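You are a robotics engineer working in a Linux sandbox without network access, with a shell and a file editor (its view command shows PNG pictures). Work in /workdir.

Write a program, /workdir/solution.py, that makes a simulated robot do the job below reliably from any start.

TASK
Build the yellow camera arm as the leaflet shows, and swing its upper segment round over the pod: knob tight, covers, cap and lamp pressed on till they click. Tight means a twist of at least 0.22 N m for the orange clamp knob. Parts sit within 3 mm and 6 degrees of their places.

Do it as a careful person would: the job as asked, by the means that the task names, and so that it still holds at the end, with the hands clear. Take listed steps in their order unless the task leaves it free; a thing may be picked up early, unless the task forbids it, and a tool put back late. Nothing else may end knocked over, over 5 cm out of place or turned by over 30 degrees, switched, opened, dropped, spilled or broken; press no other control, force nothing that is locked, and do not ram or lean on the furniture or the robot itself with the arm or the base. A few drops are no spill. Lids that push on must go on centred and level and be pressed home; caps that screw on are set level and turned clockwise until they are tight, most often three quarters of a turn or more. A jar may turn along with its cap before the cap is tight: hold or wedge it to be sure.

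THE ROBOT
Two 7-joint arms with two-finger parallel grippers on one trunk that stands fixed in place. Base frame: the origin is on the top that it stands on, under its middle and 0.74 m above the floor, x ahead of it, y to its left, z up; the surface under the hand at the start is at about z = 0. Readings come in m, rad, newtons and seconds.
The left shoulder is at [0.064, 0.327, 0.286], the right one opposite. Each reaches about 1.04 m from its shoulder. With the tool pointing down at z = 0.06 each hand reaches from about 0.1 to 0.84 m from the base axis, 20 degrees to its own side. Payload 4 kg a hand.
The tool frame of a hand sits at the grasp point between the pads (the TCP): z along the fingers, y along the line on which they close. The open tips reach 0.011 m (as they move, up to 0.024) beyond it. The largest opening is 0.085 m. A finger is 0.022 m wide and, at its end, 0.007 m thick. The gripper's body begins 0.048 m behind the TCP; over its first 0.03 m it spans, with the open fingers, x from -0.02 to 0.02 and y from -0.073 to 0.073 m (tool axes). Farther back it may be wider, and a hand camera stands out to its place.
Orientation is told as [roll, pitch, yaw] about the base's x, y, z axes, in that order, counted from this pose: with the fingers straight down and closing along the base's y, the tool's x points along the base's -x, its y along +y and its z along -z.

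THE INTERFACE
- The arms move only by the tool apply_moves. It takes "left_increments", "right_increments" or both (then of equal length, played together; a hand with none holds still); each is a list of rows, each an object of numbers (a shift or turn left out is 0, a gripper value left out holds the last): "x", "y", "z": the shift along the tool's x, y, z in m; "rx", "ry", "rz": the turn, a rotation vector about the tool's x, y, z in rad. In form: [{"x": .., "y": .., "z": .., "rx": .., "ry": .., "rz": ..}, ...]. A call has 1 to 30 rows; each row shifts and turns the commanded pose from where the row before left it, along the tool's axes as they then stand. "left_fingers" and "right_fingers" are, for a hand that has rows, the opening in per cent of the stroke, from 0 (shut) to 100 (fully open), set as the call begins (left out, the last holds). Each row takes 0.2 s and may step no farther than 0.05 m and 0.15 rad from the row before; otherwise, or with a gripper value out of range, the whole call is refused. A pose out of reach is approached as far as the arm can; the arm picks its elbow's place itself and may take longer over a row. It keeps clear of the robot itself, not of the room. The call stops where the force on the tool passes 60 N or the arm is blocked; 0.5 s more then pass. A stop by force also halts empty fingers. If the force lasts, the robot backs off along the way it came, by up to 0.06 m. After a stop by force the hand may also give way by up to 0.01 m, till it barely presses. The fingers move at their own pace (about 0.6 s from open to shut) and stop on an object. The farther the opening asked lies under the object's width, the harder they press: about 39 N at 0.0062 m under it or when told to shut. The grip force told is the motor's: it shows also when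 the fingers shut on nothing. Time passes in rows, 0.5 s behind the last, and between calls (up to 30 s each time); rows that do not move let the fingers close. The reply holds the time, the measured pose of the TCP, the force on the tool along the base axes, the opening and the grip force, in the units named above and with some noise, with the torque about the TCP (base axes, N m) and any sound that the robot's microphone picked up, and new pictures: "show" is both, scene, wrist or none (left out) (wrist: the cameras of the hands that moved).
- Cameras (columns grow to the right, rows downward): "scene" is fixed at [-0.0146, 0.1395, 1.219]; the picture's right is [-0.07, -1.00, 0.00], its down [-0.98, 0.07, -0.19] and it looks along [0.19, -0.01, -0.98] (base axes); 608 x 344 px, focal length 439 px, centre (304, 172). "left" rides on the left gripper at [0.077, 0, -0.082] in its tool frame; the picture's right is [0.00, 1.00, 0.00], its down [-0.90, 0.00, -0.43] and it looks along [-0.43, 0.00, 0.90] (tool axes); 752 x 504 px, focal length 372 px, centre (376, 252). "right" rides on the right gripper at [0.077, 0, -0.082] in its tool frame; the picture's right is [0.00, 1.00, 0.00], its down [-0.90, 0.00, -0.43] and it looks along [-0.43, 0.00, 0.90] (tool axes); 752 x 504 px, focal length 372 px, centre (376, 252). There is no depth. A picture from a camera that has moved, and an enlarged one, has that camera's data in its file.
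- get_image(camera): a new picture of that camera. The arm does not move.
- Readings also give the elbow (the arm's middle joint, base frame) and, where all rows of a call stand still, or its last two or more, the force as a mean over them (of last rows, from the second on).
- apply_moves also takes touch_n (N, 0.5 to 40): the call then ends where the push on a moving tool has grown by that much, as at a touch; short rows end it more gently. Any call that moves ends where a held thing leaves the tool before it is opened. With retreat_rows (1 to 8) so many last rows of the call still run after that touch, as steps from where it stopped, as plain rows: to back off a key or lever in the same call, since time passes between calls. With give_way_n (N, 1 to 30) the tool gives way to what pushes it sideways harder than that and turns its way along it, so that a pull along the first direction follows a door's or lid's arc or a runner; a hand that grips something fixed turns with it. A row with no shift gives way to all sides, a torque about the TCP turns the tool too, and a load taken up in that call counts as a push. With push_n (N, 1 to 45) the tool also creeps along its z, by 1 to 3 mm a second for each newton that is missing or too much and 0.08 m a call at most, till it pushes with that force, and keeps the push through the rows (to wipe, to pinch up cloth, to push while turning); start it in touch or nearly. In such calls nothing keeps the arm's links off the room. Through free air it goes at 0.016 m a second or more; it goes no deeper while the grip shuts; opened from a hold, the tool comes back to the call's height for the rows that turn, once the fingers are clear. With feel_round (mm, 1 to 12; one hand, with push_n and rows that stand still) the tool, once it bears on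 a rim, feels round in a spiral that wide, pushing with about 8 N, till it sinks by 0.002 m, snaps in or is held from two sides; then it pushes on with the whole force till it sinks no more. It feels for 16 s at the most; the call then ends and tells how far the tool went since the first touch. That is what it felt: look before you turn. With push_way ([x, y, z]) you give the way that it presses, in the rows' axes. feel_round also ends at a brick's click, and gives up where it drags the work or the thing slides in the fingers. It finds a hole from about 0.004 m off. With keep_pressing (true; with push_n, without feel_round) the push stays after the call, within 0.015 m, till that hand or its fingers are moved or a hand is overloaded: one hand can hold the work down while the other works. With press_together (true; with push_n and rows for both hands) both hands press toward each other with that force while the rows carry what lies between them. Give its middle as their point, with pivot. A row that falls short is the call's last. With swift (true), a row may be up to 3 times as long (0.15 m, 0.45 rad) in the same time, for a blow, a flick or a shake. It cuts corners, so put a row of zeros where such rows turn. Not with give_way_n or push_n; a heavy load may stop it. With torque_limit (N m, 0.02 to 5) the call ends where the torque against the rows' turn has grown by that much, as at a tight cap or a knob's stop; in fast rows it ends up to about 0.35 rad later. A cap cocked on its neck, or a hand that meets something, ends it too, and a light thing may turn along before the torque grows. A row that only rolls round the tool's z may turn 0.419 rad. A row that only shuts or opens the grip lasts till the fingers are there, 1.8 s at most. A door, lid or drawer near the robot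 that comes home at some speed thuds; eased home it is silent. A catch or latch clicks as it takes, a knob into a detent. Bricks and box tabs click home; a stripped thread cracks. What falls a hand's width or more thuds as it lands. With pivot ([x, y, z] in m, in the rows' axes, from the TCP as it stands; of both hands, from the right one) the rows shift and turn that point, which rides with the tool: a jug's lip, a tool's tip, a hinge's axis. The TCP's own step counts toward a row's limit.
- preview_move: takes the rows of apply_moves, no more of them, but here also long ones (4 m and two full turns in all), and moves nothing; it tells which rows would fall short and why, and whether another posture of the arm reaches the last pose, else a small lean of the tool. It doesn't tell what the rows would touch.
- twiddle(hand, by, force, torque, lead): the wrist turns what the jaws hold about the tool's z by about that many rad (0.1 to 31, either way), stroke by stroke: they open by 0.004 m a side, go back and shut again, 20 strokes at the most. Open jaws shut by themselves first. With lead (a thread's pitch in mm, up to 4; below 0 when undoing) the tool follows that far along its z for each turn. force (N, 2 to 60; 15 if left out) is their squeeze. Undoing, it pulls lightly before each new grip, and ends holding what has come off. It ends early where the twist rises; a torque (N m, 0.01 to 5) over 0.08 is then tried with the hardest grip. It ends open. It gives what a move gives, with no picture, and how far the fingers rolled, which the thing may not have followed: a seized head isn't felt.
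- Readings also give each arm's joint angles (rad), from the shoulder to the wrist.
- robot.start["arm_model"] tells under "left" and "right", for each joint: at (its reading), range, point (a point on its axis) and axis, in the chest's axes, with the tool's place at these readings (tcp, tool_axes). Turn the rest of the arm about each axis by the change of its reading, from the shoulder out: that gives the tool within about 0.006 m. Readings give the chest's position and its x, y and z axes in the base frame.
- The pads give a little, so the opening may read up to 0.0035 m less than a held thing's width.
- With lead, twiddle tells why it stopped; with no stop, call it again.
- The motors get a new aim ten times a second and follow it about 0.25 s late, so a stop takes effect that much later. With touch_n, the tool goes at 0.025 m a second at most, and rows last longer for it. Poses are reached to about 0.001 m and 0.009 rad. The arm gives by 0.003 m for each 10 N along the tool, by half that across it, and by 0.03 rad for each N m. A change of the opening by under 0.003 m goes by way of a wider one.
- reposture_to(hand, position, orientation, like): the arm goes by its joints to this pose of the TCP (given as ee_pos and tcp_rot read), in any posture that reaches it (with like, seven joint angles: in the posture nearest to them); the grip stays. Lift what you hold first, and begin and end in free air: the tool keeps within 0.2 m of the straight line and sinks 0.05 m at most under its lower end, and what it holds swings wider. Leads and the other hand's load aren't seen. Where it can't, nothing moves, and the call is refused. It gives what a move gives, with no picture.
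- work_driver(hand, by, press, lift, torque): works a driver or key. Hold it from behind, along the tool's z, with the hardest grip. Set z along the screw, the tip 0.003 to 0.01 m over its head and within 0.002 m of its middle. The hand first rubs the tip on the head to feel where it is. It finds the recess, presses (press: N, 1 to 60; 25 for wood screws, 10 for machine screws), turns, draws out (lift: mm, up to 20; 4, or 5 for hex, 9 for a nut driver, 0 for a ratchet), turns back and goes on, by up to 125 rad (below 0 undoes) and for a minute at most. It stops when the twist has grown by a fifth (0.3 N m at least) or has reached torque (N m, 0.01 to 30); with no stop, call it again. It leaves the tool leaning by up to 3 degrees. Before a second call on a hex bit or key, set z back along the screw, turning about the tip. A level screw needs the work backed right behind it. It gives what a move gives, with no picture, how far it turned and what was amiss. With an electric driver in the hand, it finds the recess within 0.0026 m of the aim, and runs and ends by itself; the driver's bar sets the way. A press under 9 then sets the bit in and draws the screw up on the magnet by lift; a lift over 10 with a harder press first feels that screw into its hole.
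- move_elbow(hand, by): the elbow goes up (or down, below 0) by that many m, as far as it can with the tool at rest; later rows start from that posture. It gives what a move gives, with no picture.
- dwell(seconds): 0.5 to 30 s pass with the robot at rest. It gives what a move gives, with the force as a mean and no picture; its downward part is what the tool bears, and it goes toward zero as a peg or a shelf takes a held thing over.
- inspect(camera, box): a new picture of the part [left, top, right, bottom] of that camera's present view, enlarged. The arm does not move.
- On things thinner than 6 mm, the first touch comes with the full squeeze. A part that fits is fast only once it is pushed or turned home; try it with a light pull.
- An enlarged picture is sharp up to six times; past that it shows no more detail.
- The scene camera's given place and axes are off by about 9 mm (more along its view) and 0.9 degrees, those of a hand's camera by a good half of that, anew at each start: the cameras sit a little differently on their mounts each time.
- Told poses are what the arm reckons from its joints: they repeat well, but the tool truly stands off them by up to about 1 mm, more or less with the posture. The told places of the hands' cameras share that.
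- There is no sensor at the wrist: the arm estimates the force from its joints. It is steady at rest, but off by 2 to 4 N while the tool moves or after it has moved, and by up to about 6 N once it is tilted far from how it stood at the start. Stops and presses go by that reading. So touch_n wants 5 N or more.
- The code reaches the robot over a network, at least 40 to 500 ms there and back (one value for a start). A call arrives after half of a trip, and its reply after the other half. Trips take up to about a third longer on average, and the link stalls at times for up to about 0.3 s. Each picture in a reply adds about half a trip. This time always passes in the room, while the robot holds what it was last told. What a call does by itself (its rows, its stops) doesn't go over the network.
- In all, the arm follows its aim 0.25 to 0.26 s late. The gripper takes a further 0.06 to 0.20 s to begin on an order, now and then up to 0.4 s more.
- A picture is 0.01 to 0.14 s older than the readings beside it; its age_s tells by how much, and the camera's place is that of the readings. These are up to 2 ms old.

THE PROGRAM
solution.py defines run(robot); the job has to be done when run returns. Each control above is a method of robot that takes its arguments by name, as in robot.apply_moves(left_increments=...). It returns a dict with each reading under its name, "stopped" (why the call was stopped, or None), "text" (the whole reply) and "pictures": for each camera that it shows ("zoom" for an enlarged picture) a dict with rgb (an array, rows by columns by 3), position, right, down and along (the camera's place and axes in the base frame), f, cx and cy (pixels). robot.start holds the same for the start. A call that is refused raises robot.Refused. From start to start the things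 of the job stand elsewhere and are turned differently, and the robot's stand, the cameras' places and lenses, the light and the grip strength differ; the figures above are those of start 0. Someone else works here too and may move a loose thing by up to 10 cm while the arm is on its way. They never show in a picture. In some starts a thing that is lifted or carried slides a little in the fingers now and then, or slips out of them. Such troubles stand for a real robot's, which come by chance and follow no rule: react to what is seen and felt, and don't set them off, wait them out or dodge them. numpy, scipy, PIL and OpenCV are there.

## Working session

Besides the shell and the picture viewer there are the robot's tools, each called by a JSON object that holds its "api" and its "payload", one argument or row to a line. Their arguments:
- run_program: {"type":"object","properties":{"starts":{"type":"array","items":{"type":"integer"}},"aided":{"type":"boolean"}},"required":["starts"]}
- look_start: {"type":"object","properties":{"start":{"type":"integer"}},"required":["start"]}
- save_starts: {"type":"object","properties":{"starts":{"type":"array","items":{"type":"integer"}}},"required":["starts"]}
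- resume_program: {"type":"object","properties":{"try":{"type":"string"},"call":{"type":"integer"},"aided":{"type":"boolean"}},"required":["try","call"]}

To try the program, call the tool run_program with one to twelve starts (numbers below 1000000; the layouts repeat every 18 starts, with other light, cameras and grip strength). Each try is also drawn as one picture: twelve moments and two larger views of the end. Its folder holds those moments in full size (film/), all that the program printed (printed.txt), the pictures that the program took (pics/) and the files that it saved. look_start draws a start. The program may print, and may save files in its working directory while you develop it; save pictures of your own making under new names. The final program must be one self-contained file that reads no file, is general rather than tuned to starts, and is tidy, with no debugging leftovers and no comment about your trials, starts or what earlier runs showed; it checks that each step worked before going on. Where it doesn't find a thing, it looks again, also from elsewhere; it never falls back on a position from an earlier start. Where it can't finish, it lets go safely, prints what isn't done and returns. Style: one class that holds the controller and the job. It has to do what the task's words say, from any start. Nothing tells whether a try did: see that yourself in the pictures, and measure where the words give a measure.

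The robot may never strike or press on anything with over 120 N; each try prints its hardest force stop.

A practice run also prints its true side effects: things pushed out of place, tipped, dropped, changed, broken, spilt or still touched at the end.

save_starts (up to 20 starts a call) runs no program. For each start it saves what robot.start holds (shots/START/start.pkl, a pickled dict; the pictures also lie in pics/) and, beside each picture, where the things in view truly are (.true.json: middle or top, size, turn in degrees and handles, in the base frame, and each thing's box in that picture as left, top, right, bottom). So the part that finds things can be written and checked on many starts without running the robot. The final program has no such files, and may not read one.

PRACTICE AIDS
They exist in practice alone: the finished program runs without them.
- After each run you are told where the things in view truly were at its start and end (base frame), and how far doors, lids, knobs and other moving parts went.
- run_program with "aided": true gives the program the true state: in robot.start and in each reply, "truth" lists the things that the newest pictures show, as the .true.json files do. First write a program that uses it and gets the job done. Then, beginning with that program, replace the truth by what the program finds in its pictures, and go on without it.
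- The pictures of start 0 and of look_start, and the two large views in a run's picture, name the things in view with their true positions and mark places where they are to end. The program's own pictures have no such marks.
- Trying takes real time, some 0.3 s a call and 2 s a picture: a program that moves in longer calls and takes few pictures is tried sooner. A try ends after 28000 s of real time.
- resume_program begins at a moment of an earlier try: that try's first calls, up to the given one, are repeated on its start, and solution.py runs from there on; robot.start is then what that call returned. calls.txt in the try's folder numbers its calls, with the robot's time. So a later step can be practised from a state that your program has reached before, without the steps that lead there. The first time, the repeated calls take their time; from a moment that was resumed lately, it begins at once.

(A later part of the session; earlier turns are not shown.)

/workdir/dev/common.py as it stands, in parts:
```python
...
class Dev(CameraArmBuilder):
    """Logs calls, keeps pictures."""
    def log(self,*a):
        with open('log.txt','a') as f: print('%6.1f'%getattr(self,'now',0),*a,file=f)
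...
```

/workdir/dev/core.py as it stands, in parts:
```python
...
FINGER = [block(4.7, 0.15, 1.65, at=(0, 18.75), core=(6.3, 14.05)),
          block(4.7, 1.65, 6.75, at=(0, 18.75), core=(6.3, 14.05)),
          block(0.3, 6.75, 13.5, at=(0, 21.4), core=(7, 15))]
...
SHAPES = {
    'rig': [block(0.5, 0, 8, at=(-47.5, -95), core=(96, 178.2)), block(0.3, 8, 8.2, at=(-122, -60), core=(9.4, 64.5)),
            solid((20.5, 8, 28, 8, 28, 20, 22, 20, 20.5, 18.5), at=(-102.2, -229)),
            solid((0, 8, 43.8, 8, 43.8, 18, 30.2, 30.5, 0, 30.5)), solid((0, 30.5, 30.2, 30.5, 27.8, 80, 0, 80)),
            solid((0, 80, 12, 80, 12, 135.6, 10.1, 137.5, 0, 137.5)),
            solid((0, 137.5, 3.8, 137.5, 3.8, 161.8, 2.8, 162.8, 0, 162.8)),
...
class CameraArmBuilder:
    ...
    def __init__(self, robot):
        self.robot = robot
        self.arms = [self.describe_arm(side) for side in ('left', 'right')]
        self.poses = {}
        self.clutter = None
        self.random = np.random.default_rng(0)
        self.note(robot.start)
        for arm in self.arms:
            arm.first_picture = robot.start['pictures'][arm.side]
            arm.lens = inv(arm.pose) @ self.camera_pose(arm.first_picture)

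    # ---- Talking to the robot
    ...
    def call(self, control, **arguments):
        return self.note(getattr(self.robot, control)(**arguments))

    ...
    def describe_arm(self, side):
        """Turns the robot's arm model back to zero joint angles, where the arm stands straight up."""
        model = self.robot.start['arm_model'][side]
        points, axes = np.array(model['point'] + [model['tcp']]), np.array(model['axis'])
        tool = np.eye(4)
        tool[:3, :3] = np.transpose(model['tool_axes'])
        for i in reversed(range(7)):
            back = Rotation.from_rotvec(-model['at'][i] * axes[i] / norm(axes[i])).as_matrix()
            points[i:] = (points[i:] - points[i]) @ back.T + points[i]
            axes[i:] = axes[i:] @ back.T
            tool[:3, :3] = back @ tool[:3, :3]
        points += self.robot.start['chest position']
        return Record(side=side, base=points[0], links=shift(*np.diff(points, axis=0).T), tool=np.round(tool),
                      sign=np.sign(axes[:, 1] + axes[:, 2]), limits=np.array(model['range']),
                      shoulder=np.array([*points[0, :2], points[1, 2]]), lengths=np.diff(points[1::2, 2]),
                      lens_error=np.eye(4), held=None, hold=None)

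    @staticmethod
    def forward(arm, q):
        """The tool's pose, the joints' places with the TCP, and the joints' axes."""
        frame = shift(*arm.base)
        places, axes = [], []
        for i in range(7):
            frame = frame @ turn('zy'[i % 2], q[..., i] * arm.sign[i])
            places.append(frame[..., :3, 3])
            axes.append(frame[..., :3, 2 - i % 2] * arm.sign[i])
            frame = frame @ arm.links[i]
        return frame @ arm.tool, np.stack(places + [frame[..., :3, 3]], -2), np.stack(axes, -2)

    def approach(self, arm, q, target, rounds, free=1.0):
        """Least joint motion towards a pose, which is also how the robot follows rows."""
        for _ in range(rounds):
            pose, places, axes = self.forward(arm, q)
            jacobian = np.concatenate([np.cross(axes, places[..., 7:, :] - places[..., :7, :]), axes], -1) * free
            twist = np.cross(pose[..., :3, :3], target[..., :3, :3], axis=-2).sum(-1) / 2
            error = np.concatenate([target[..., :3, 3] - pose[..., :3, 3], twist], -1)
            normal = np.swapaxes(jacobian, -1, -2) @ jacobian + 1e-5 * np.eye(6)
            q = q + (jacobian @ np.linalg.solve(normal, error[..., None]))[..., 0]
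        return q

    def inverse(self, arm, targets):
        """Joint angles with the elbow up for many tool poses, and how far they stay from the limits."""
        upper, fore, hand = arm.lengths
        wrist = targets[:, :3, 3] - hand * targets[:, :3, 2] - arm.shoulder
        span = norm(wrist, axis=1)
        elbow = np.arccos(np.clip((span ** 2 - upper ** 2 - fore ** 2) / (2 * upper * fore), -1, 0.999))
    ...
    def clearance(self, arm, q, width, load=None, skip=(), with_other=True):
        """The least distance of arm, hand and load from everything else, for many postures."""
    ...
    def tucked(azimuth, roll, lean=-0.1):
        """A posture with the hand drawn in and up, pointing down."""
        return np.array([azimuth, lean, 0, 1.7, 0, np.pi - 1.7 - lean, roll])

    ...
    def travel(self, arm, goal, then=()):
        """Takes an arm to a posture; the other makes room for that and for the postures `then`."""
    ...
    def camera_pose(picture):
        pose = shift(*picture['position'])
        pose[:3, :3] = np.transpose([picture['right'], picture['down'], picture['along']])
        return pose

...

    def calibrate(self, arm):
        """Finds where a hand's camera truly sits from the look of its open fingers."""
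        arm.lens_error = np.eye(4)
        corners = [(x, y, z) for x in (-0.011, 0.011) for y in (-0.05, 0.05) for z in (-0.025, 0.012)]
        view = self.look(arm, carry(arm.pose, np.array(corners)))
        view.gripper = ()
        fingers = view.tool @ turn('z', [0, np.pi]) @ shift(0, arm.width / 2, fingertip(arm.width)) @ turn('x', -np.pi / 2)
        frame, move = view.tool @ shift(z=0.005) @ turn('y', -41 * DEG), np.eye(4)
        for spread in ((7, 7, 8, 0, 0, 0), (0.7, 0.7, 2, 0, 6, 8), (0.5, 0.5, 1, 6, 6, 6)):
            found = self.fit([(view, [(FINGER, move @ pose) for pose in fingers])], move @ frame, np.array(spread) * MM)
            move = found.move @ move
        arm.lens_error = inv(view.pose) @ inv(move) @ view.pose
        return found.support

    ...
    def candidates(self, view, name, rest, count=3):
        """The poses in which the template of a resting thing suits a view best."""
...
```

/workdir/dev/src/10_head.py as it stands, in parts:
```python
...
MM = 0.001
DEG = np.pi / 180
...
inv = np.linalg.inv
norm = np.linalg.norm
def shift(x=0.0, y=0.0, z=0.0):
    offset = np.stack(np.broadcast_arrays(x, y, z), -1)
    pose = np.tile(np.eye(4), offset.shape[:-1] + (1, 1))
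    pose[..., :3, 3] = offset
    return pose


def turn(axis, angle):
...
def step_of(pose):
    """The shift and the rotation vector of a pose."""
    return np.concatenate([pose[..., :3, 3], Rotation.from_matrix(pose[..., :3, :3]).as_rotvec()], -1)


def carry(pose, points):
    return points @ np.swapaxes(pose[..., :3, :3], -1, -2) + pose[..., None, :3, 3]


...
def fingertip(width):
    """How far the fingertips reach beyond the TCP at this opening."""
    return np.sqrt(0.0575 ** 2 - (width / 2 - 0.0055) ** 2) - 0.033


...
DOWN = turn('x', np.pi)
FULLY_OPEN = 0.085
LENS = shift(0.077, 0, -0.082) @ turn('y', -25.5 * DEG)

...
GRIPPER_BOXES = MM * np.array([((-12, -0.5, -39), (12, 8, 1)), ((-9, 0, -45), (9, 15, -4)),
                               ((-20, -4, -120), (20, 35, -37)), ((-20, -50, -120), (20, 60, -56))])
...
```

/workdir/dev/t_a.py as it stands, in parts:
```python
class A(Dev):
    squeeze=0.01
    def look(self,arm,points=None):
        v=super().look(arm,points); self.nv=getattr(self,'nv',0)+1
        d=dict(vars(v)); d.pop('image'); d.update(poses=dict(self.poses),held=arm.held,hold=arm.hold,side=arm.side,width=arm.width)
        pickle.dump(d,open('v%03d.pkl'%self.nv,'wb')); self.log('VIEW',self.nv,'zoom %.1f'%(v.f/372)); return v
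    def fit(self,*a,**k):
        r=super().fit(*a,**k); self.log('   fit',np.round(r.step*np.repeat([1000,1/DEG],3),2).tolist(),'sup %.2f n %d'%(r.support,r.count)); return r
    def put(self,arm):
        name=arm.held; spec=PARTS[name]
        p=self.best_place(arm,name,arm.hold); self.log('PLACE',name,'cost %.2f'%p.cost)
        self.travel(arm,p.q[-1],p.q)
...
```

```bash
cd /workdir/dev && python3 - <<'E'
p='src/30_motion.py'; s=open(p).read()
s=s.replace('''        for arm in self.arms:
            arm.first_picture = robot.start['pictures'][arm.side]
            arm.lens = inv(arm.pose) @ self.camera_pose(arm.first_picture)
''','')
s=s.replace("lens_error=np.eye(4), held=None","lens=LENS, first_view=None, held=None")
open(p,'w').write(s)
p='src/10_head.py'; s=open(p).read()
s=s.replace("LENS = shift(0.077, 0, -0.082) @ turn('y', -25.5 * DEG)","LENS = shift(0.077, 0, -0.082) @ turn('y', -25.5 * DEG) @ turn('z', 90 * DEG)")
open(p,'w').write(s)
p='src/40_edges.py'; s=open(p).read()
a=s.index('    @staticmethod\n    def camera_pose'); b=s.index('    @staticmethod\n    def pixels')
s=s[:a]+'''    @staticmethod
    def view_of(arm, picture):
        image = cv2.GaussianBlur(np.sqrt(picture['rgb'].astype('f4') / 255), (0, 0), 0.7)
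        return Record(pose=arm.pose @ arm.lens, f=picture['f'], centre=np.array([picture['cx'], picture['cy']]) - 0.5,
                      rgb=picture['rgb'], image=image, tool=arm.pose,
                      gripper=GRIPPER_BOXES + (0, arm.width / 2, fingertip(arm.width)))

    def look(self, arm, points=None):
        """A picture from the resting hand: whole, or enlarged to the part that holds these points."""
        self.call('dwell', seconds=0.5)
        if points is None:
            return self.view_of(arm, self.robot.get_image(camera=arm.side)['pictures'][arm.side])
        whole = Record(pose=arm.pose @ arm.lens, f=arm.first_view.f, centre=arm.first_view.centre)
        size = np.array(arm.first_view.rgb.shape[1::-1])
        pixels = np.clip(self.pixels(whole, points), 0, size)
        half = size * min(0.5, np.max((np.ptp(pixels, axis=0) / 2 + 25) / size))
        middle = np.clip((pixels.min(0) + pixels.max(0)) / 2, half, size - half)
        box = np.round([*(middle - half), *(middle + half)]).astype(int).tolist()
        return self.view_of(arm, self.robot.inspect(camera=arm.side, box=box)['pictures']['zoom'])

'''+s[b:]
a=s.index('    def calibrate')
s=s[:a]+'''    def calibrate(self, arm, view):
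        """Finds where a hand's camera truly sits from the look of its open fingers, and corrects the view."""
        own = Record(**{**vars(view), 'pose': LENS, 'tool': np.eye(4), 'gripper': ()})
        fingers = turn('z', [0, np.pi]) @ shift(0, arm.width / 2, fingertip(arm.width)) @ turn('x', -np.pi / 2)
        frame, move = shift(z=0.005) @ turn('y', -41 * DEG), np.eye(4)
        for spread in ((7, 7, 8, 0, 0, 0), (0.7, 0.7, 2, 0, 6, 8), (0.5, 0.5, 1, 6, 6, 6)):
            found = self.fit([(own, [(FINGER, move @ pose) for pose in fingers])], move @ frame, np.array(spread) * MM)
            move = found.move @ move
        if found.support > arm.lens_support:
            arm.lens, arm.lens_support = inv(move) @ LENS, found.support
        view.pose = view.tool @ arm.lens
'''
open(p,'w').write(s)
p='src/30_motion.py'; s=open(p).read()
s=s.replace("lens=LENS, first_view=None","lens=LENS, lens_support=0, first_view=None")
open(p,'w').write(s)
s=open('src/50_finding.py').read()
s+='''
    def view_at(self, point, distance):
        """Takes whichever hand suits best over a point and returns what it sees."""
        yaws, leans = np.meshgrid(np.arange(0, 360, 30) * DEG + self.random.uniform(0, 0.5), np.array([0, -14, -28, 15]) * DEG)
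        cameras = shift(*point) @ turn('z', yaws.ravel()) @ DOWN @ turn('x', leans.ravel() + 0.1) @ shift(z=-distance)
        sight = np.array([(*carry(LENS, np.array([0, 0, z]))[0], 0.03) for z in np.arange(0.12, distance - 0.12, 0.05)])
        options = []
        for arm in self.arms:
            q, slack = self.inverse(arm, cameras @ turn('x', -0.1) @ inv(LENS))
            usable = (slack > 0.1) & (self.clearance(arm, q, arm.width, with_other=False) > 0.03) & (arm.held is None)
            blocked = np.clip(0.04 - self.clearance(arm, q, arm.width, sight.reshape(-1, 4)), 0, 0.05)
            costs = 0.4 * norm(q - arm.q, axis=1) + 3 * abs(leans.ravel() + 0.1) + 60 * blocked
            options += [(cost, arm, posture) for cost, posture in zip(costs[usable], q[usable])]
        if not options:
            return None
        _, arm, q = min(options, key=lambda option: option[0])
        self.travel(arm, q)
        return self.look(arm)

    def spot_rig(self, view):
        """Looks for the rig in one view and notes it if it shows clearly."""
        for _, pose in self.candidates(view, 'rig', np.eye(4)):
            found = self.fit([(view, [(SHAPES['rig'], pose)])], pose @ shift(-0.05, -0.1), (0.004, 0.004, 0, 0, 0, 0.03))
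            if found.support > 0.65 and found.count > 300:
                self.poses['rig'] = found.move @ pose
                return True
        return False

    def find_rig(self):
        """Calibrates the cameras and finds the rig, turning the hands about where they are if need be."""
        for arm in self.arms:
            arm.first_view = self.view_of(arm, self.robot.start['pictures'][arm.side])
            self.calibrate(arm, arm.first_view)
        if any(self.spot_rig(arm.first_view) for arm in self.arms):
            return
        for roll in (0, 1.5, -1.5):
            for arm in self.arms:
                self.travel(arm, self.tucked(arm.q[0], roll))
                view = self.look(arm)
                self.calibrate(arm, view)
                if self.spot_rig(view):
                    return
        raise RuntimeError('the base plate is not in sight')
'''
open('src/50_finding.py','w').write(s)
p='common.py'; s=open(p).read()
s+='''    def look(self,arm,points=None):
        v=super().look(arm,points); self.nv=getattr(self,'nv',0)+1
        d=dict(vars(v)); d.pop('image'); d.update(poses=dict(self.poses),held=arm.held,hold=arm.hold,side=arm.side,width=arm.width,lens=arm.lens)
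        pickle.dump(d,open('v%03d.pkl'%self.nv,'wb')); self.log('VIEW',self.nv,arm.side,'zoom %.1f'%(v.f/372)); return v
    def fit(self,*a,**k):
        r=super().fit(*a,**k)
        if not getattr(self,'quiet',0): self.log('   fit',np.round(r.step*np.repeat([1000,1/DEG],3),2).tolist(),'sup %.2f n %d'%(r.support,r.count))
        return r
'''
open(p,'w').write(s)
open('t_s.py','w').write('''class Spy:
    def __init__(s,r): s.r=r; s.truth={t['name']:t for t in r.start['truth']}
    def __getattr__(s,k): return getattr(s.r,k)
    def get_image(s,**k):
        x=s.r.get_image(**k); s.truth.update({t['name']:t for t in x.get('truth',[])}); return x
def run(robot):
    robot=Spy(robot); b=Dev(robot); b.find_rig(); print([round(float(a.lens_support),2) for a in b.arms],np.round(step_of(b.poses['rig'])[[0,1,5]],3))
    for a in b.arms:
        d=dict(vars(a.first_view)); d.pop('image'); d.update(poses=dict(b.poses),held=None); pickle.dump(d,open('v%03d.pkl'%(90+(a.side=='right')),'wb'))
    for x,y in ((0,0.27),(0,-0.5),(-0.25,-0.45),(-0.25,0.25),(-0.22,-0.1)):
        try:
            if b.view_at(carry(b.poses['rig'],np.array([x,y,0]))[0],0.42) is None: print('no view',x,y)
        except RuntimeError as e: print(x,y,e)
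    pickle.dump(robot.truth,open('truth.pkl','wb'))
''')
E
python3 - <<'E'
import numpy as np,sys; sys.path.insert(0,'/workdir/dev')
import subprocess; subprocess.run('python3 build.py common.py t_s.py',shell=True,cwd='/workdir/dev')
from core import *
T=turn('z',0.)@DOWN@turn('x',-14*DEG)@inv(LENS); print(np.round(T,2)); T=DOWN@inv(LENS); print(np.round(T,2))
E
```

```text
[[ 0.    1.    0.   -0.  ]
 [ 0.98 -0.    0.2  -0.06]
 [ 0.2   0.   -0.98 -0.1 ]
 [ 0.    0.    0.    1.  ]]
[[ 0.    1.    0.   -0.  ]
 [ 0.9  -0.    0.43 -0.03]
 [ 0.43  0.   -0.9  -0.11]
 [ 0.    0.    0.    1.  ]]
```

{"api": "run_program", "payload": {
  "starts": [1,2,3,5,6,9,10,11,13,14,15,16],
  "aided": true
}}

```text
start 1: the program ran to its end; ended at 25 s after 15 calls; force stops 0; side effects: none; picture: runs/013_start1/film.png
truly, at the start (base frame, m): bronze thrust ring middle [0.168, 0.237, 0.004], turned 122.0 degrees; yellow jointed arm middle [0.171, -0.126, 0.025], turned 67.0 degrees; red locating pin middle [0.585, 0.338, 0.007], turned -4.0 degrees; test pod middle [0.461, -0.202, 0.022], turned 131.0 degrees; thick washer middle [0.33, 0.484, 0.004], turned -96.0 degrees; nylon sleeve middle [0.475, -0.058, 0.015], turned -101.0 degrees; round camera middle [0.226, 0.467, 0.044], turned 69.0 degrees; orange clamp knob middle [0.319, 0.568, 0.014], turned 146.0 degrees; long cable cover middle [0.523, 0.646, 0.007], turned -105.0 degrees; short cable cover middle [0.305, -0.13, 0.007], turned -85.0 degrees; grey elbow cap middle [0.404, -0.117, 0.008], turned -117.0 degrees; camera arm upper segment middle [0.195, -0.068, 0.049], turned to 0.0 degrees (shut 0.0, open 120.0); leaflet middle [0.625, 0.042, 0.133], turned -90.0 degrees; parts holder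 middle [0.455, 0.48, 0.013], turned -90.0 degrees; pen pot middle [0.675, 0.4, 0.049], turned -90.0 degrees
truly, at the end (base frame, m): bronze thrust ring middle [0.168, 0.237, 0.004], turned 122.0 degrees; yellow jointed arm middle [0.171, -0.126, 0.025], turned 67.0 degrees; red locating pin middle [0.585, 0.338, 0.007], turned -4.0 degrees; test pod middle [0.461, -0.202, 0.022], turned 131.0 degrees; thick washer middle [0.33, 0.484, 0.004], turned -96.0 degrees; nylon sleeve middle [0.475, -0.058, 0.015], turned -101.0 degrees; round camera middle [0.226, 0.467, 0.044], turned 69.0 degrees; orange clamp knob middle [0.319, 0.568, 0.014], turned 146.0 degrees; long cable cover middle [0.523, 0.646, 0.007], turned -105.0 degrees; grey elbow cap middle [0.404, -0.117, 0.008], turned -117.0 degrees; green signal lamp middle [0.175, 0.107, 0.013], turned 63.0 degrees; camera arm upper segment middle [0.195, -0.068, 0.049], turned to 0.0 degrees (shut 0.0, open 120.0); leaflet middle [0.625, 0.042, 0.133], turned -90.0 degrees; parts holder middle [0.455, 0.48, 0.013], turned -90.0 degrees
truly, parts that move: camera arm upper segment turns from 0 (shut) to 120 (open) degrees: 0 at the start, 0 to 0 on the way, 0 at the end
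[0.72, 0.72] [ 0.45   0.267 -0.001]

start 2: the program ran to its end; ended at 27 s after 15 calls; force stops 0; side effects: none; picture: runs/013_start2/film.png
truly, at the start (base frame, m): bronze thrust ring middle [0.226, 0.288, 0.004], turned 101.0 degrees; yellow jointed arm middle [0.263, -0.24, 0.025], turned 14.0 degrees; red locating pin middle [0.393, 0.235, 0.008], turned -102.0 degrees; test pod middle [0.409, -0.388, 0.022], turned 166.0 degrees; thick washer middle [0.209, 0.392, 0.004], turned 108.0 degrees; nylon sleeve middle [0.198, -0.357, 0.015], turned -97.0 degrees; round camera middle [0.526, 0.369, 0.044], turned 72.0 degrees; orange clamp knob middle [0.408, 0.482, 0.014], turned -127.0 degrees; long cable cover middle [0.177, 0.119, 0.007], turned 11.0 degrees; short cable cover middle [0.506, -0.401, 0.007], turned 42.0 degrees; grey elbow cap middle [0.165, -0.102, 0.008], turned 95.0 degrees; green signal lamp middle [0.283, -0.367, 0.013], turned 113.0 degrees; camera arm upper segment middle [0.324, -0.225, 0.049], turned to 0.0 degrees (shut 0.0, open 120.0); parts holder middle [0.431, 0.303, 0.013], turned -88.0 degrees; leaflet middle [0.574, -0.095, 0.133], turned -90.0 degrees; pen pot middle [0.625, 0.25, 0.049], turned -90.0 degrees
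truly, at the end (base frame, m): bronze thrust ring middle [0.226, 0.288, 0.004], turned 101.0 degrees; yellow jointed arm middle [0.263, -0.24, 0.025], turned 14.0 degrees; red locating pin middle [0.393, 0.235, 0.008], turned -102.0 degrees; test pod middle [0.409, -0.388, 0.022], turned 166.0 degrees; thick washer middle [0.209, 0.392, 0.004], turned 108.0 degrees; nylon sleeve middle [0.198, -0.357, 0.015], turned -97.0 degrees; round camera middle [0.526, 0.369, 0.044], turned 72.0 degrees; orange clamp knob middle [0.408, 0.482, 0.014], turned -127.0 degrees; long cable cover middle [0.177, 0.119, 0.007], turned 11.0 degrees; short cable cover middle [0.506, -0.401, 0.007], turned 42.0 degrees; grey elbow cap middle [0.165, -0.102, 0.008], turned 95.0 degrees; green signal lamp middle [0.283, -0.367, 0.013], turned 113.0 degrees; camera arm upper segment middle [0.324, -0.225, 0.049], turned to 0.0 degrees (shut 0.0, open 120.0); parts holder middle [0.431, 0.303, 0.013], turned -88.0 degrees; leaflet middle [0.574, -0.095, 0.133], turned -90.0 degrees
truly, parts that move: camera arm upper segment turns from 0 (shut) to 120 (open) degrees: 0 at the start, 0 to 0 on the way, 0 at the end
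[0.74, 0.72] [0.4   0.121 0.   ]

start 3: the program ran to its end; ended at 29 s after 15 calls; force stops 0; side effects: none; picture: runs/013_start3/film.png
truly, at the start (base frame, m): bronze thrust ring middle [0.068, 0.103, 0.004], turned -62.0 degrees; yellow jointed arm middle [0.364, -0.259, 0.025], turned -23.0 degrees; red locating pin middle [0.256, -0.001, 0.007], turned 172.0 degrees; test pod middle [0.362, -0.422, 0.022], turned -157.0 degrees; thick washer middle [0.183, 0.019, 0.004], turned 140.0 degrees; nylon sleeve middle [0.227, -0.116, 0.015], turned 40.0 degrees; round camera middle [0.285, 0.194, 0.044], turned 75.0 degrees; orange clamp knob middle [0.098, 0.206, 0.014], turned -105.0 degrees; long cable cover middle [0.206, 0.276, 0.007], turned -76.0 degrees; short cable cover middle [0.163, -0.231, 0.007], turned 31.0 degrees; grey elbow cap middle [0.522, -0.4, 0.008], turned -69.0 degrees; green signal lamp middle [0.292, -0.41, 0.013], turned 51.0 degrees; camera arm upper segment middle [0.422, -0.284, 0.049], turned to 0.0 degrees (shut 0.0, open 120.0); leaflet middle [0.624, -0.13, 0.133], turned -89.0 degrees; tape measure middle [0.675, -0.46, 0.033], turned -110.0 degrees; two-way radio middle [0.67, -0.58, 0.093], turned -78.0 degrees
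truly, at the end (base frame, m): bronze thrust ring middle [0.068, 0.103, 0.004], turned -62.0 degrees; yellow jointed arm middle [0.364, -0.259, 0.025], turned -23.0 degrees; red locating pin middle [0.256, -0.001, 0.007], turned 172.0 degrees; test pod middle [0.362, -0.422, 0.022], turned -157.0 degrees; thick washer middle [0.183, 0.019, 0.004], turned 140.0 degrees; nylon sleeve middle [0.227, -0.116, 0.015], turned 40.0 degrees; round camera middle [0.285, 0.194, 0.044], turned 75.0 degrees; orange clamp knob middle [0.098, 0.206, 0.014], turned -105.0 degrees; long cable cover middle [0.206, 0.276, 0.007], turned -76.0 degrees; short cable cover middle [0.163, -0.231, 0.007], turned 31.0 degrees; grey elbow cap middle [0.522, -0.4, 0.008], turned -69.0 degrees; green signal lamp middle [0.292, -0.41, 0.013], turned 51.0 degrees; camera arm upper segment middle [0.422, -0.284, 0.049], turned to 0.0 degrees (shut 0.0, open 120.0); leaflet middle [0.624, -0.13, 0.133], turned -89.0 degrees; parts holder middle [0.455, 0.28, 0.013], turned -90.0 degrees
truly, parts that move: camera arm upper segment turns from 0 (shut) to 120 (open) degrees: 0 at the start, 0 to 0 on the way, 0 at the end
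[0.7, 0.68] [ 0.451  0.07  -0.001]

start 5: the program ran to its end; ended at 29 s after 18 calls; force stops 0; side effects: none; picture: runs/013_start5/film.png
truly, at the start (base frame, m): bronze thrust ring middle [0.209, 0.704, 0.004], turned -139.0 degrees; yellow jointed arm middle [-0.17, -0.003, 0.025], turned -80.0 degrees; red locating pin middle [0.294, 0.611, 0.007], turned -8.0 degrees; test pod middle [0.23, -0.173, 0.022], turned 153.0 degrees; thick washer middle [-0.075, 0.577, 0.004], turned 51.0 degrees; nylon sleeve middle [0.327, -0.155, 0.015], turned -162.0 degrees; round camera middle [0.341, 0.444, 0.044], turned 152.0 degrees; orange clamp knob middle [0.023, 0.184, 0.014], turned -121.0 degrees; long cable cover middle [-0.008, 0.456, 0.007], turned 139.0 degrees; short cable cover middle [0.139, 0.001, 0.007], turned 130.0 degrees; green signal lamp middle [-0.058, 0.166, 0.013], turned -165.0 degrees; pen pot middle [0.425, 0.45, 0.049], turned -90.0 degrees; leaflet middle [0.374, 0.105, 0.133], turned -90.0 degrees; insulating tape middle [0.4, 0.58, 0.01], turned -90.0 degrees; parts holder middle [0.205, 0.53, 0.013], turned -90.0 degrees; box of wood screws middle [0.41, 0.72, 0.026], turned -84.0 degrees
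truly, at the end (base frame, m): bronze thrust ring middle [0.209, 0.704, 0.004], turned -139.0 degrees; yellow jointed arm middle [-0.17, -0.003, 0.025], turned -80.0 degrees; red locating pin middle [0.294, 0.611, 0.007], turned -8.0 degrees; thick washer middle [-0.075, 0.577, 0.004], turned 51.0 degrees; round camera middle [0.341, 0.444, 0.044], turned 152.0 degrees; orange clamp knob middle [0.023, 0.184, 0.014], turned -121.0 degrees; long cable cover middle [-0.008, 0.456, 0.007], turned 139.0 degrees; short cable cover middle [0.139, 0.001, 0.007], turned 130.0 degrees; green signal lamp middle [-0.058, 0.166, 0.013], turned -165.0 degrees; leaflet middle [0.374, 0.105, 0.133], turned -90.0 degrees; parts holder middle [0.205, 0.53, 0.013], turned -90.0 degrees; camera arm upper segment middle [-0.159, -0.065, 0.049], turned to 0.0 degrees (shut 0.0, open 120.0)
truly, parts that move: camera arm upper segment turns from 0 (shut) to 120 (open) degrees: 0 at the start, 0 to 0 on the way, 0 at the end
[0.68, 0.69] [0.203 0.319 0.001]

start 6: the program ran to its end; ended at 22 s after 15 calls; force stops 0; side effects: none; picture: runs/013_start6/film.png
truly, at the start (base frame, m): bronze thrust ring middle [0.116, 0.154, 0.004], turned 79.0 degrees; yellow jointed arm middle [0.23, -0.319, 0.025], turned 67.0 degrees; red locating pin middle [0.495, 0.213, 0.009], turned 83.0 degrees; test pod middle [0.407, -0.468, 0.022], turned 78.0 degrees; thick washer middle [0.561, 0.062, 0.004], turned -99.0 degrees; nylon sleeve middle [0.179, -0.148, 0.015], turned -162.0 degrees; round camera middle [0.306, 0.115, 0.044], turned 160.0 degrees; orange clamp knob middle [0.203, 0.085, 0.014], turned -21.0 degrees; long cable cover middle [0.403,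 0.351, 0.007], turned 3.0 degrees; short cable cover middle [0.269, -0.564, 0.007], turned -162.0 degrees; grey elbow cap middle [0.189, -0.519, 0.008], turned -91.0 degrees; green signal lamp middle [0.371, -0.345, 0.013], turned -59.0 degrees; camera arm upper segment middle [0.255, -0.261, 0.049], turned to 0.0 degrees (shut 0.0, open 120.0); leaflet middle [0.624, -0.245, 0.133], turned -90.0 degrees; pen pot middle [0.675, 0.1, 0.049], turned -90.0 degrees; parts holder middle [0.433, 0.191, 0.013], turned -99.0 degrees
truly, at the end (base frame, m): bronze thrust ring middle [0.116, 0.154, 0.004], turned 79.0 degrees; yellow jointed arm middle [0.23, -0.319, 0.025], turned 67.0 degrees; red locating pin middle [0.495, 0.213, 0.009], turned 83.0 degrees; test pod middle [0.407, -0.468, 0.022], turned 78.0 degrees; thick washer middle [0.561, 0.062, 0.004], turned -99.0 degrees; nylon sleeve middle [0.179, -0.148, 0.015], turned -162.0 degrees; round camera middle [0.306, 0.115, 0.044], turned 160.0 degrees; orange clamp knob middle [0.203, 0.085, 0.014], turned -21.0 degrees; long cable cover middle [0.403, 0.351, 0.007], turned 3.0 degrees; short cable cover middle [0.269, -0.564, 0.007], turned -162.0 degrees; grey elbow cap middle [0.189, -0.519, 0.008], turned -91.0 degrees; green signal lamp middle [0.371, -0.345, 0.013], turned -59.0 degrees; camera arm upper segment middle [0.255, -0.261, 0.049], turned to 0.0 degrees (shut 0.0, open 120.0); leaflet middle [0.624, -0.245, 0.133], turned -90.0 degrees; parts holder middle [0.433, 0.191, 0.013], turned -99.0 degrees
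truly, parts that move: camera arm upper segment turns from 0 (shut) to 120 (open) degrees: 0 at the start, 0 to 0 on the way, 0 at the end
[0.73, 0.71] [ 0.449 -0.03  -0.003]

start 9: the program ran to its end; ended at 26 s after 15 calls; force stops 0; side effects: none; picture: runs/013_start9/film.png
truly, at the start (base frame, m): bronze thrust ring middle [0.217, -0.227, 0.004], turned 139.0 degrees; yellow jointed arm middle [0.506, -0.532, 0.025], turned -52.0 degrees; test pod middle [0.695, -0.421, 0.022], turned -54.0 degrees; nylon sleeve middle [0.382, -0.366, 0.015], turned -163.0 degrees; round camera middle [0.116, -0.053, 0.044], turned -170.0 degrees; orange clamp knob middle [0.148, 0.06, 0.014], turned 141.0 degrees; long cable cover middle [0.03, -0.124, 0.007], turned -178.0 degrees; short cable cover middle [0.731, -0.348, 0.007], turned -175.0 degrees; grey elbow cap middle [0.371, -0.283, 0.008], turned 156.0 degrees; green signal lamp middle [0.431, -0.324, 0.013], turned 36.0 degrees; leaflet middle [0.614, -0.015, 0.133], turned -45.0 degrees; camera arm upper segment middle [0.544, -0.582, 0.049], turned to 0.0 degrees (shut 0.0, open 120.0)
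truly, at the end (base frame, m): bronze thrust ring middle [0.217, -0.227, 0.004], turned 139.0 degrees; yellow jointed arm middle [0.506, -0.532, 0.025], turned -52.0 degrees; red locating pin middle [-0.056, 0.091, 0.007], turned -118.0 degrees; test pod middle [0.695, -0.421, 0.022], turned -54.0 degrees; thick washer middle [0.014, 0.103, 0.004], turned 77.0 degrees; nylon sleeve middle [0.382, -0.366, 0.015], turned -163.0 degrees; round camera middle [0.116, -0.053, 0.044], turned -170.0 degrees; orange clamp knob middle [0.148, 0.06, 0.014], turned 141.0 degrees; long cable cover middle [0.03, -0.124, 0.007], turned -178.0 degrees; short cable cover middle [0.731, -0.348, 0.007], turned -175.0 degrees; grey elbow cap middle [0.371, -0.283, 0.008], turned 156.0 degrees; green signal lamp middle [0.431, -0.324, 0.013], turned 36.0 degrees; parts holder middle [0.194, 0.166, 0.013], turned -45.0 degrees; insulating tape middle [0.297, 0.339, 0.01], turned -45.0 degrees; pen pot middle [0.407, 0.265, 0.049], turned -45.0 degrees
truly, parts that move: camera arm upper segment turns from 0 (shut) to 120 (open) degrees: 0 at the start, 0 to 0 on the way, 0 at the end
[0.67, 0.66] [0.34  0.015 0.786]

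start 10: the program ran to its end; ended at 21 s after 15 calls; force stops 0; side effects: none; picture: runs/013_start10/film.png
truly, at the start (base frame, m): bronze thrust ring middle [0.316, 0.413, 0.004], turned -158.0 degrees; yellow jointed arm middle [0.118, -0.059, 0.025], turned 88.0 degrees; red locating pin middle [0.232, 0.15, 0.007], turned -63.0 degrees; test pod middle [0.45, -0.372, 0.022], turned 43.0 degrees; thick washer middle [0.55, 0.356, 0.004], turned -106.0 degrees; nylon sleeve middle [0.263, -0.03, 0.015], turned 156.0 degrees; round camera middle [0.579, 0.443, 0.044], turned 132.0 degrees; orange clamp knob middle [0.27, 0.651, 0.014], turned -86.0 degrees; long cable cover middle [0.232, 0.311, 0.007], turned -86.0 degrees; short cable cover middle [0.221, -0.155, 0.007], turned -169.0 degrees; grey elbow cap middle [0.38, -0.125, 0.008], turned 150.0 degrees; green signal lamp middle [0.489, -0.196, 0.013], turned 54.0 degrees; leaflet middle [0.617, 0.056, 0.133], turned -89.0 degrees; camera arm upper segment middle [0.119, 0.004, 0.049], turned to 0.0 degrees (shut 0.0, open 120.0); parts holder middle [0.455, 0.48, 0.013], turned -90.0 degrees
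truly, at the end (base frame, m): bronze thrust ring middle [0.316, 0.413, 0.004], turned -158.0 degrees; yellow jointed arm middle [0.118, -0.059, 0.025], turned 88.0 degrees; red locating pin middle [0.232, 0.15, 0.007], turned -63.0 degrees; test pod middle [0.45, -0.372, 0.022], turned 43.0 degrees; thick washer middle [0.55, 0.356, 0.004], turned -106.0 degrees; nylon sleeve middle [0.263, -0.03, 0.015], turned 156.0 degrees; round camera middle [0.579, 0.443, 0.044], turned 132.0 degrees; orange clamp knob middle [0.27, 0.651, 0.014], turned -86.0 degrees; long cable cover middle [0.232, 0.311, 0.007], turned -86.0 degrees; short cable cover middle [0.221, -0.155, 0.007], turned -169.0 degrees; grey elbow cap middle [0.38, -0.125, 0.008], turned 150.0 degrees; green signal lamp middle [0.489, -0.196, 0.013], turned 54.0 degrees; camera arm upper segment middle [0.119, 0.004, 0.049], turned to 0.0 degrees (shut 0.0, open 120.0); leaflet middle [0.617, 0.056, 0.133], turned -89.0 degrees; parts holder middle [0.455, 0.48, 0.013], turned -90.0 degrees
truly, parts that move: camera arm upper segment turns from 0 (shut) to 120 (open) degrees: 0 at the start, 0 to 0 on the way, 0 at the end
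[0.69, 0.67] [ 0.447  0.272 -0.001]

start 11: the program ran to its end; ended at 19 s after 15 calls; force stops 0; side effects: none; picture: runs/013_start11/film.png
truly, at the start (base frame, m): bronze thrust ring middle [0.209, 0.093, 0.004], turned 166.0 degrees; yellow jointed arm middle [0.136, -0.139, 0.025], turned -78.0 degrees; red locating pin middle [0.563, 0.259, 0.007], turned 149.0 degrees; test pod middle [0.38, -0.229, 0.022], turned 56.0 degrees; thick washer middle [0.251, 0.259, 0.004], turned 31.0 degrees; nylon sleeve middle [0.245, -0.302, 0.015], turned 71.0 degrees; round camera middle [0.249, 0.325, 0.044], turned -155.0 degrees; orange clamp knob middle [0.232, 0.185, 0.014], turned -168.0 degrees; long cable cover middle [0.557, 0.433, 0.007], turned 124.0 degrees; short cable cover middle [0.359, -0.416, 0.007], turned -132.0 degrees; grey elbow cap middle [0.346, -0.336, 0.008], turned -34.0 degrees; green signal lamp middle [0.251, -0.148, 0.013], turned -108.0 degrees; parts holder middle [0.455, 0.33, 0.013], turned -90.0 degrees; leaflet middle [0.616, -0.046, 0.133], turned -92.0 degrees; pen pot middle [0.675, 0.25, 0.049], turned -90.0 degrees; camera arm upper segment middle [0.149, -0.201, 0.049], turned to 0.0 degrees (shut 0.0, open 120.0)
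truly, at the end (base frame, m): bronze thrust ring middle [0.209, 0.093, 0.004], turned 166.0 degrees; yellow jointed arm middle [0.136, -0.139, 0.025], turned -78.0 degrees; red locating pin middle [0.563, 0.259, 0.007], turned 149.0 degrees; test pod middle [0.38, -0.229, 0.022], turned 56.0 degrees; thick washer middle [0.251, 0.259, 0.004], turned 31.0 degrees; nylon sleeve middle [0.245, -0.302, 0.015], turned 71.0 degrees; round camera middle [0.249, 0.325, 0.044], turned -155.0 degrees; orange clamp knob middle [0.232, 0.185, 0.014], turned -168.0 degrees; long cable cover middle [0.557, 0.433, 0.007], turned 124.0 degrees; short cable cover middle [0.359, -0.416, 0.007], turned -132.0 degrees; grey elbow cap middle [0.346, -0.336, 0.008], turned -34.0 degrees; green signal lamp middle [0.251, -0.148, 0.013], turned -108.0 degrees; camera arm upper segment middle [0.149, -0.201, 0.049], turned to 0.0 degrees (shut 0.0, open 120.0); parts holder middle [0.455, 0.33, 0.013], turned -90.0 degrees; leaflet middle [0.616, -0.046, 0.133], turned -92.0 degrees
truly, parts that move: camera arm upper segment turns from 0 (shut) to 120 (open) degrees: 0 at the start, 0 to 0 on the way, 0 at the end
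[0.67, 0.68] [ 0.448  0.12  -0.001]

start 13: the program ran to its end; ended at 27 s after 17 calls; force stops 0; side effects: none; picture: runs/013_start13/film.png
truly, at the start (base frame, m): bronze thrust ring middle [0.151, -0.293, 0.004], turned 126.0 degrees; yellow jointed arm middle [0.501, -0.577, 0.025], turned 160.0 degrees; red locating pin middle [0.161, 0.021, 0.007], turned -40.0 degrees; test pod middle [0.641, -0.523, 0.022], turned 84.0 degrees; thick washer middle [0.178, -0.183, 0.004], turned -172.0 degrees; nylon sleeve middle [0.266, -0.368, 0.015], turned -65.0 degrees; round camera middle [0.284, 0.126, 0.044], turned -32.0 degrees; orange clamp knob middle [-0.014, 0.173, 0.014], turned -69.0 degrees; long cable cover middle [-0.005, -0.162, 0.007], turned 4.0 degrees; short cable cover middle [0.743, -0.353, 0.007], turned 128.0 degrees; grey elbow cap middle [0.485, -0.39, 0.008], turned 79.0 degrees; green signal lamp middle [0.54, -0.351, 0.013], turned -42.0 degrees; leaflet middle [0.574, -0.053, 0.133], turned -47.0 degrees; camera arm upper segment middle [0.442, -0.555, 0.049], turned to 0.0 degrees (shut 0.0, open 120.0); pen pot middle [0.407, 0.194, 0.049], turned -45.0 degrees
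truly, at the end (base frame, m): bronze thrust ring middle [0.151, -0.293, 0.004], turned 126.0 degrees; yellow jointed arm middle [0.501, -0.577, 0.025], turned 160.0 degrees; red locating pin middle [0.161, 0.021, 0.007], turned -40.0 degrees; test pod middle [0.641, -0.523, 0.022], turned 84.0 degrees; thick washer middle [0.178, -0.183, 0.004], turned -172.0 degrees; nylon sleeve middle [0.266, -0.368, 0.015], turned -65.0 degrees; round camera middle [0.284, 0.126, 0.044], turned -32.0 degrees; orange clamp knob middle [-0.014, 0.173, 0.014], turned -69.0 degrees; long cable cover middle [-0.005, -0.162, 0.007], turned 4.0 degrees; short cable cover middle [0.743, -0.353, 0.007], turned 128.0 degrees; grey elbow cap middle [0.485, -0.39, 0.008], turned 79.0 degrees; green signal lamp middle [0.54, -0.351, 0.013], turned -42.0 degrees; leaflet middle [0.574, -0.053, 0.133], turned -47.0 degrees; parts holder middle [0.153, 0.106, 0.013], turned -19.0 degrees
truly, parts that move: camera arm upper segment turns from 0 (shut) to 120 (open) degrees: 0 at the start, 0 to 0 on the way, 0 at the end
[0.67, 0.73] [ 0.339 -0.056  0.788]

start 14: the program ran to its end; ended at 41 s after 21 calls; force stops 0; side effects: none; picture: runs/013_start14/film.png
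truly, at the start (base frame, m): bronze thrust ring middle [0.068, 0.168, 0.004], turned -124.0 degrees; yellow jointed arm middle [0.169, -0.538, 0.025], turned -86.0 degrees; red locating pin middle [0.197, -0.091, 0.011], turned -149.0 degrees; test pod middle [0.316, -0.511, 0.022], turned -121.0 degrees; thick washer middle [0.042, -0.231, 0.004], turned 21.0 degrees; nylon sleeve middle [0.26, -0.621, 0.015], turned 99.0 degrees; round camera middle [0.268, 0.055, 0.044], turned 101.0 degrees; orange clamp knob middle [0.107, -0.168, 0.014], turned -12.0 degrees; long cable cover middle [0.003, -0.102, 0.007], turned -83.0 degrees; short cable cover middle [-0.001, -0.478, 0.007], turned 57.0 degrees; grey elbow cap middle [0.385, -0.609, 0.008], turned -73.0 degrees; green signal lamp middle [0.149, -0.239, 0.013], turned 124.0 degrees; pen pot middle [0.575, 0.0, 0.049], turned -90.0 degrees; leaflet middle [0.526, -0.359, 0.133], turned -89.0 degrees; camera arm upper segment middle [0.174, -0.601, 0.049], turned to 0.0 degrees (shut 0.0, open 120.0); insulating tape middle [0.55, 0.13, 0.01], turned -90.0 degrees
truly, at the end (base frame, m): bronze thrust ring middle [0.068, 0.168, 0.004], turned -124.0 degrees; yellow jointed arm middle [0.169, -0.538, 0.025], turned -86.0 degrees; red locating pin middle [0.197, -0.091, 0.011], turned -149.0 degrees; test pod middle [0.316, -0.511, 0.022], turned -121.0 degrees; thick washer middle [0.042, -0.231, 0.004], turned 21.0 degrees; nylon sleeve middle [0.26, -0.621, 0.015], turned 99.0 degrees; round camera middle [0.268, 0.055, 0.044], turned 101.0 degrees; orange clamp knob middle [0.107, -0.168, 0.014], turned -12.0 degrees; long cable cover middle [0.003, -0.102, 0.007], turned -83.0 degrees; short cable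 cover middle [-0.001, -0.478, 0.007], turned 57.0 degrees; grey elbow cap middle [0.385, -0.609, 0.008], turned -73.0 degrees; green signal lamp middle [0.149, -0.239, 0.013], turned 124.0 degrees; camera arm upper segment middle [0.174, -0.601, 0.049], turned to 0.0 degrees (shut 0.0, open 120.0); parts holder middle [0.355, 0.08, 0.013], turned -90.0 degrees
truly, parts that move: camera arm upper segment turns from 0 (shut) to 120 (open) degrees: 0 at the start, 0 to 0 on the way, 0 at the end
[0.73, 0.72] [ 0.35  -0.13   0.001]

start 15: the program ran to its end; ended at 22 s after 15 calls; force stops 0; side effects: none; picture: runs/013_start15/film.png
truly, at the start (base frame, m): bronze thrust ring middle [0.252, 0.353, 0.004], turned 7.0 degrees; yellow jointed arm middle [0.174, -0.123, 0.025], turned 101.0 degrees; red locating pin middle [0.191, 0.606, 0.007], turned 41.0 degrees; test pod middle [0.487, -0.344, 0.022], turned -16.0 degrees; thick washer middle [0.158, 0.264, 0.004], turned 90.0 degrees; nylon sleeve middle [0.375, -0.087, 0.015], turned 19.0 degrees; round camera middle [0.317, 0.33, 0.027], turned 1.0 degrees; orange clamp knob middle [0.253, 0.136, 0.014], turned 11.0 degrees; long cable cover middle [0.443, 0.545, 0.007], turned -83.0 degrees; short cable cover middle [0.337, -0.162, 0.007], turned 28.0 degrees; green signal lamp middle [0.426, -0.237, 0.013], turned 18.0 degrees; leaflet middle [0.617, 0.044, 0.133], turned -90.0 degrees; parts holder middle [0.352, 0.468, 0.013], turned -89.0 degrees
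truly, at the end (base frame, m): bronze thrust ring middle [0.252, 0.353, 0.004], turned 7.0 degrees; yellow jointed arm middle [0.174, -0.123, 0.025], turned 101.0 degrees; red locating pin middle [0.191, 0.606, 0.007], turned 41.0 degrees; test pod middle [0.487, -0.344, 0.022], turned -16.0 degrees; thick washer middle [0.158, 0.264, 0.004], turned 90.0 degrees; nylon sleeve middle [0.375, -0.087, 0.015], turned 19.0 degrees; round camera middle [0.317, 0.33, 0.027], turned 1.0 degrees; orange clamp knob middle [0.253, 0.136, 0.014], turned 11.0 degrees; long cable cover middle [0.443, 0.545, 0.007], turned -83.0 degrees; short cable cover middle [0.337, -0.162, 0.007], turned 28.0 degrees; grey elbow cap middle [0.119, 0.132, 0.008], turned 122.0 degrees; green signal lamp middle [0.426, -0.237, 0.013], turned 18.0 degrees; camera arm upper segment middle [0.162, -0.061, 0.049], turned to 0.0 degrees (shut 0.0, open 120.0); parts holder middle [0.352, 0.468, 0.013], turned -89.0 degrees; leaflet middle [0.617, 0.044, 0.133], turned -90.0 degrees
truly, parts that move: camera arm upper segment turns from 0 (shut) to 120 (open) degrees: 0 at the start, 0 to 0 on the way, 0 at the end
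[0.71, 0.75] [ 0.448  0.27  -0.001]

start 16: the program ran to its end; ended at 25 s after 16 calls; force stops 0; side effects: none; picture: runs/013_start16/film.png
truly, at the start (base frame, m): bronze thrust ring middle [0.438, -0.047, 0.004], turned 3.0 degrees; yellow jointed arm middle [0.044, -0.616, 0.025], turned 68.0 degrees; test pod middle [0.32, -0.577, 0.022], turned -176.0 degrees; thick washer middle [0.186, 0.059, 0.004], turned -47.0 degrees; nylon sleeve middle [0.333, -0.478, 0.015], turned 99.0 degrees; round camera middle [0.478, 0.042, 0.044], turned -3.0 degrees; orange clamp knob middle [0.094, -0.177, 0.014], turned 113.0 degrees; long cable cover middle [0.22, 0.215, 0.007], turned -31.0 degrees; short cable cover middle [0.203, -0.574, 0.007], turned -55.0 degrees; grey elbow cap middle [0.049, -0.445, 0.008], turned -84.0 degrees; green signal lamp middle [0.368, -0.423, 0.013], turned 57.0 degrees; pen pot middle [0.575, 0.0, 0.049], turned -90.0 degrees; insulating tape middle [0.55, 0.13, 0.01], turned -90.0 degrees; leaflet middle [0.522, -0.313, 0.133], turned -91.0 degrees; camera arm upper segment middle [0.068, -0.557, 0.049], turned to 0.0 degrees (shut 0.0, open 120.0); box of wood screws middle [0.56, 0.27, 0.026], turned -84.0 degrees
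truly, at the end (base frame, m): bronze thrust ring middle [0.438, -0.047, 0.004], turned 3.0 degrees; yellow jointed arm middle [0.044, -0.616, 0.025], turned 68.0 degrees; red locating pin middle [0.149, -0.032, 0.007], turned -7.0 degrees; test pod middle [0.32, -0.577, 0.022], turned -176.0 degrees; thick washer middle [0.186, 0.059, 0.004], turned -47.0 degrees; nylon sleeve middle [0.333, -0.478, 0.015], turned 99.0 degrees; round camera middle [0.478, 0.042, 0.044], turned -3.0 degrees; orange clamp knob middle [0.094, -0.177, 0.014], turned 113.0 degrees; long cable cover middle [0.22, 0.215, 0.007], turned -31.0 degrees; short cable cover middle [0.203, -0.574, 0.007], turned -55.0 degrees; grey elbow cap middle [0.049, -0.445, 0.008], turned -84.0 degrees; green signal lamp middle [0.368, -0.423, 0.013], turned 57.0 degrees; camera arm upper segment middle [0.068, -0.557, 0.049], turned to 0.0 degrees (shut 0.0, open 120.0); parts holder middle [0.355, 0.08, 0.013], turned -90.0 degrees; leaflet middle [0.522, -0.313, 0.133], turned -91.0 degrees
truly, parts that move: camera arm upper segment turns from 0 (shut) to 120 (open) degrees: 0 at the start, 0 to 0 on the way, 0 at the end
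[0.72, 0.7] [ 0.351 -0.129  0.003]
```

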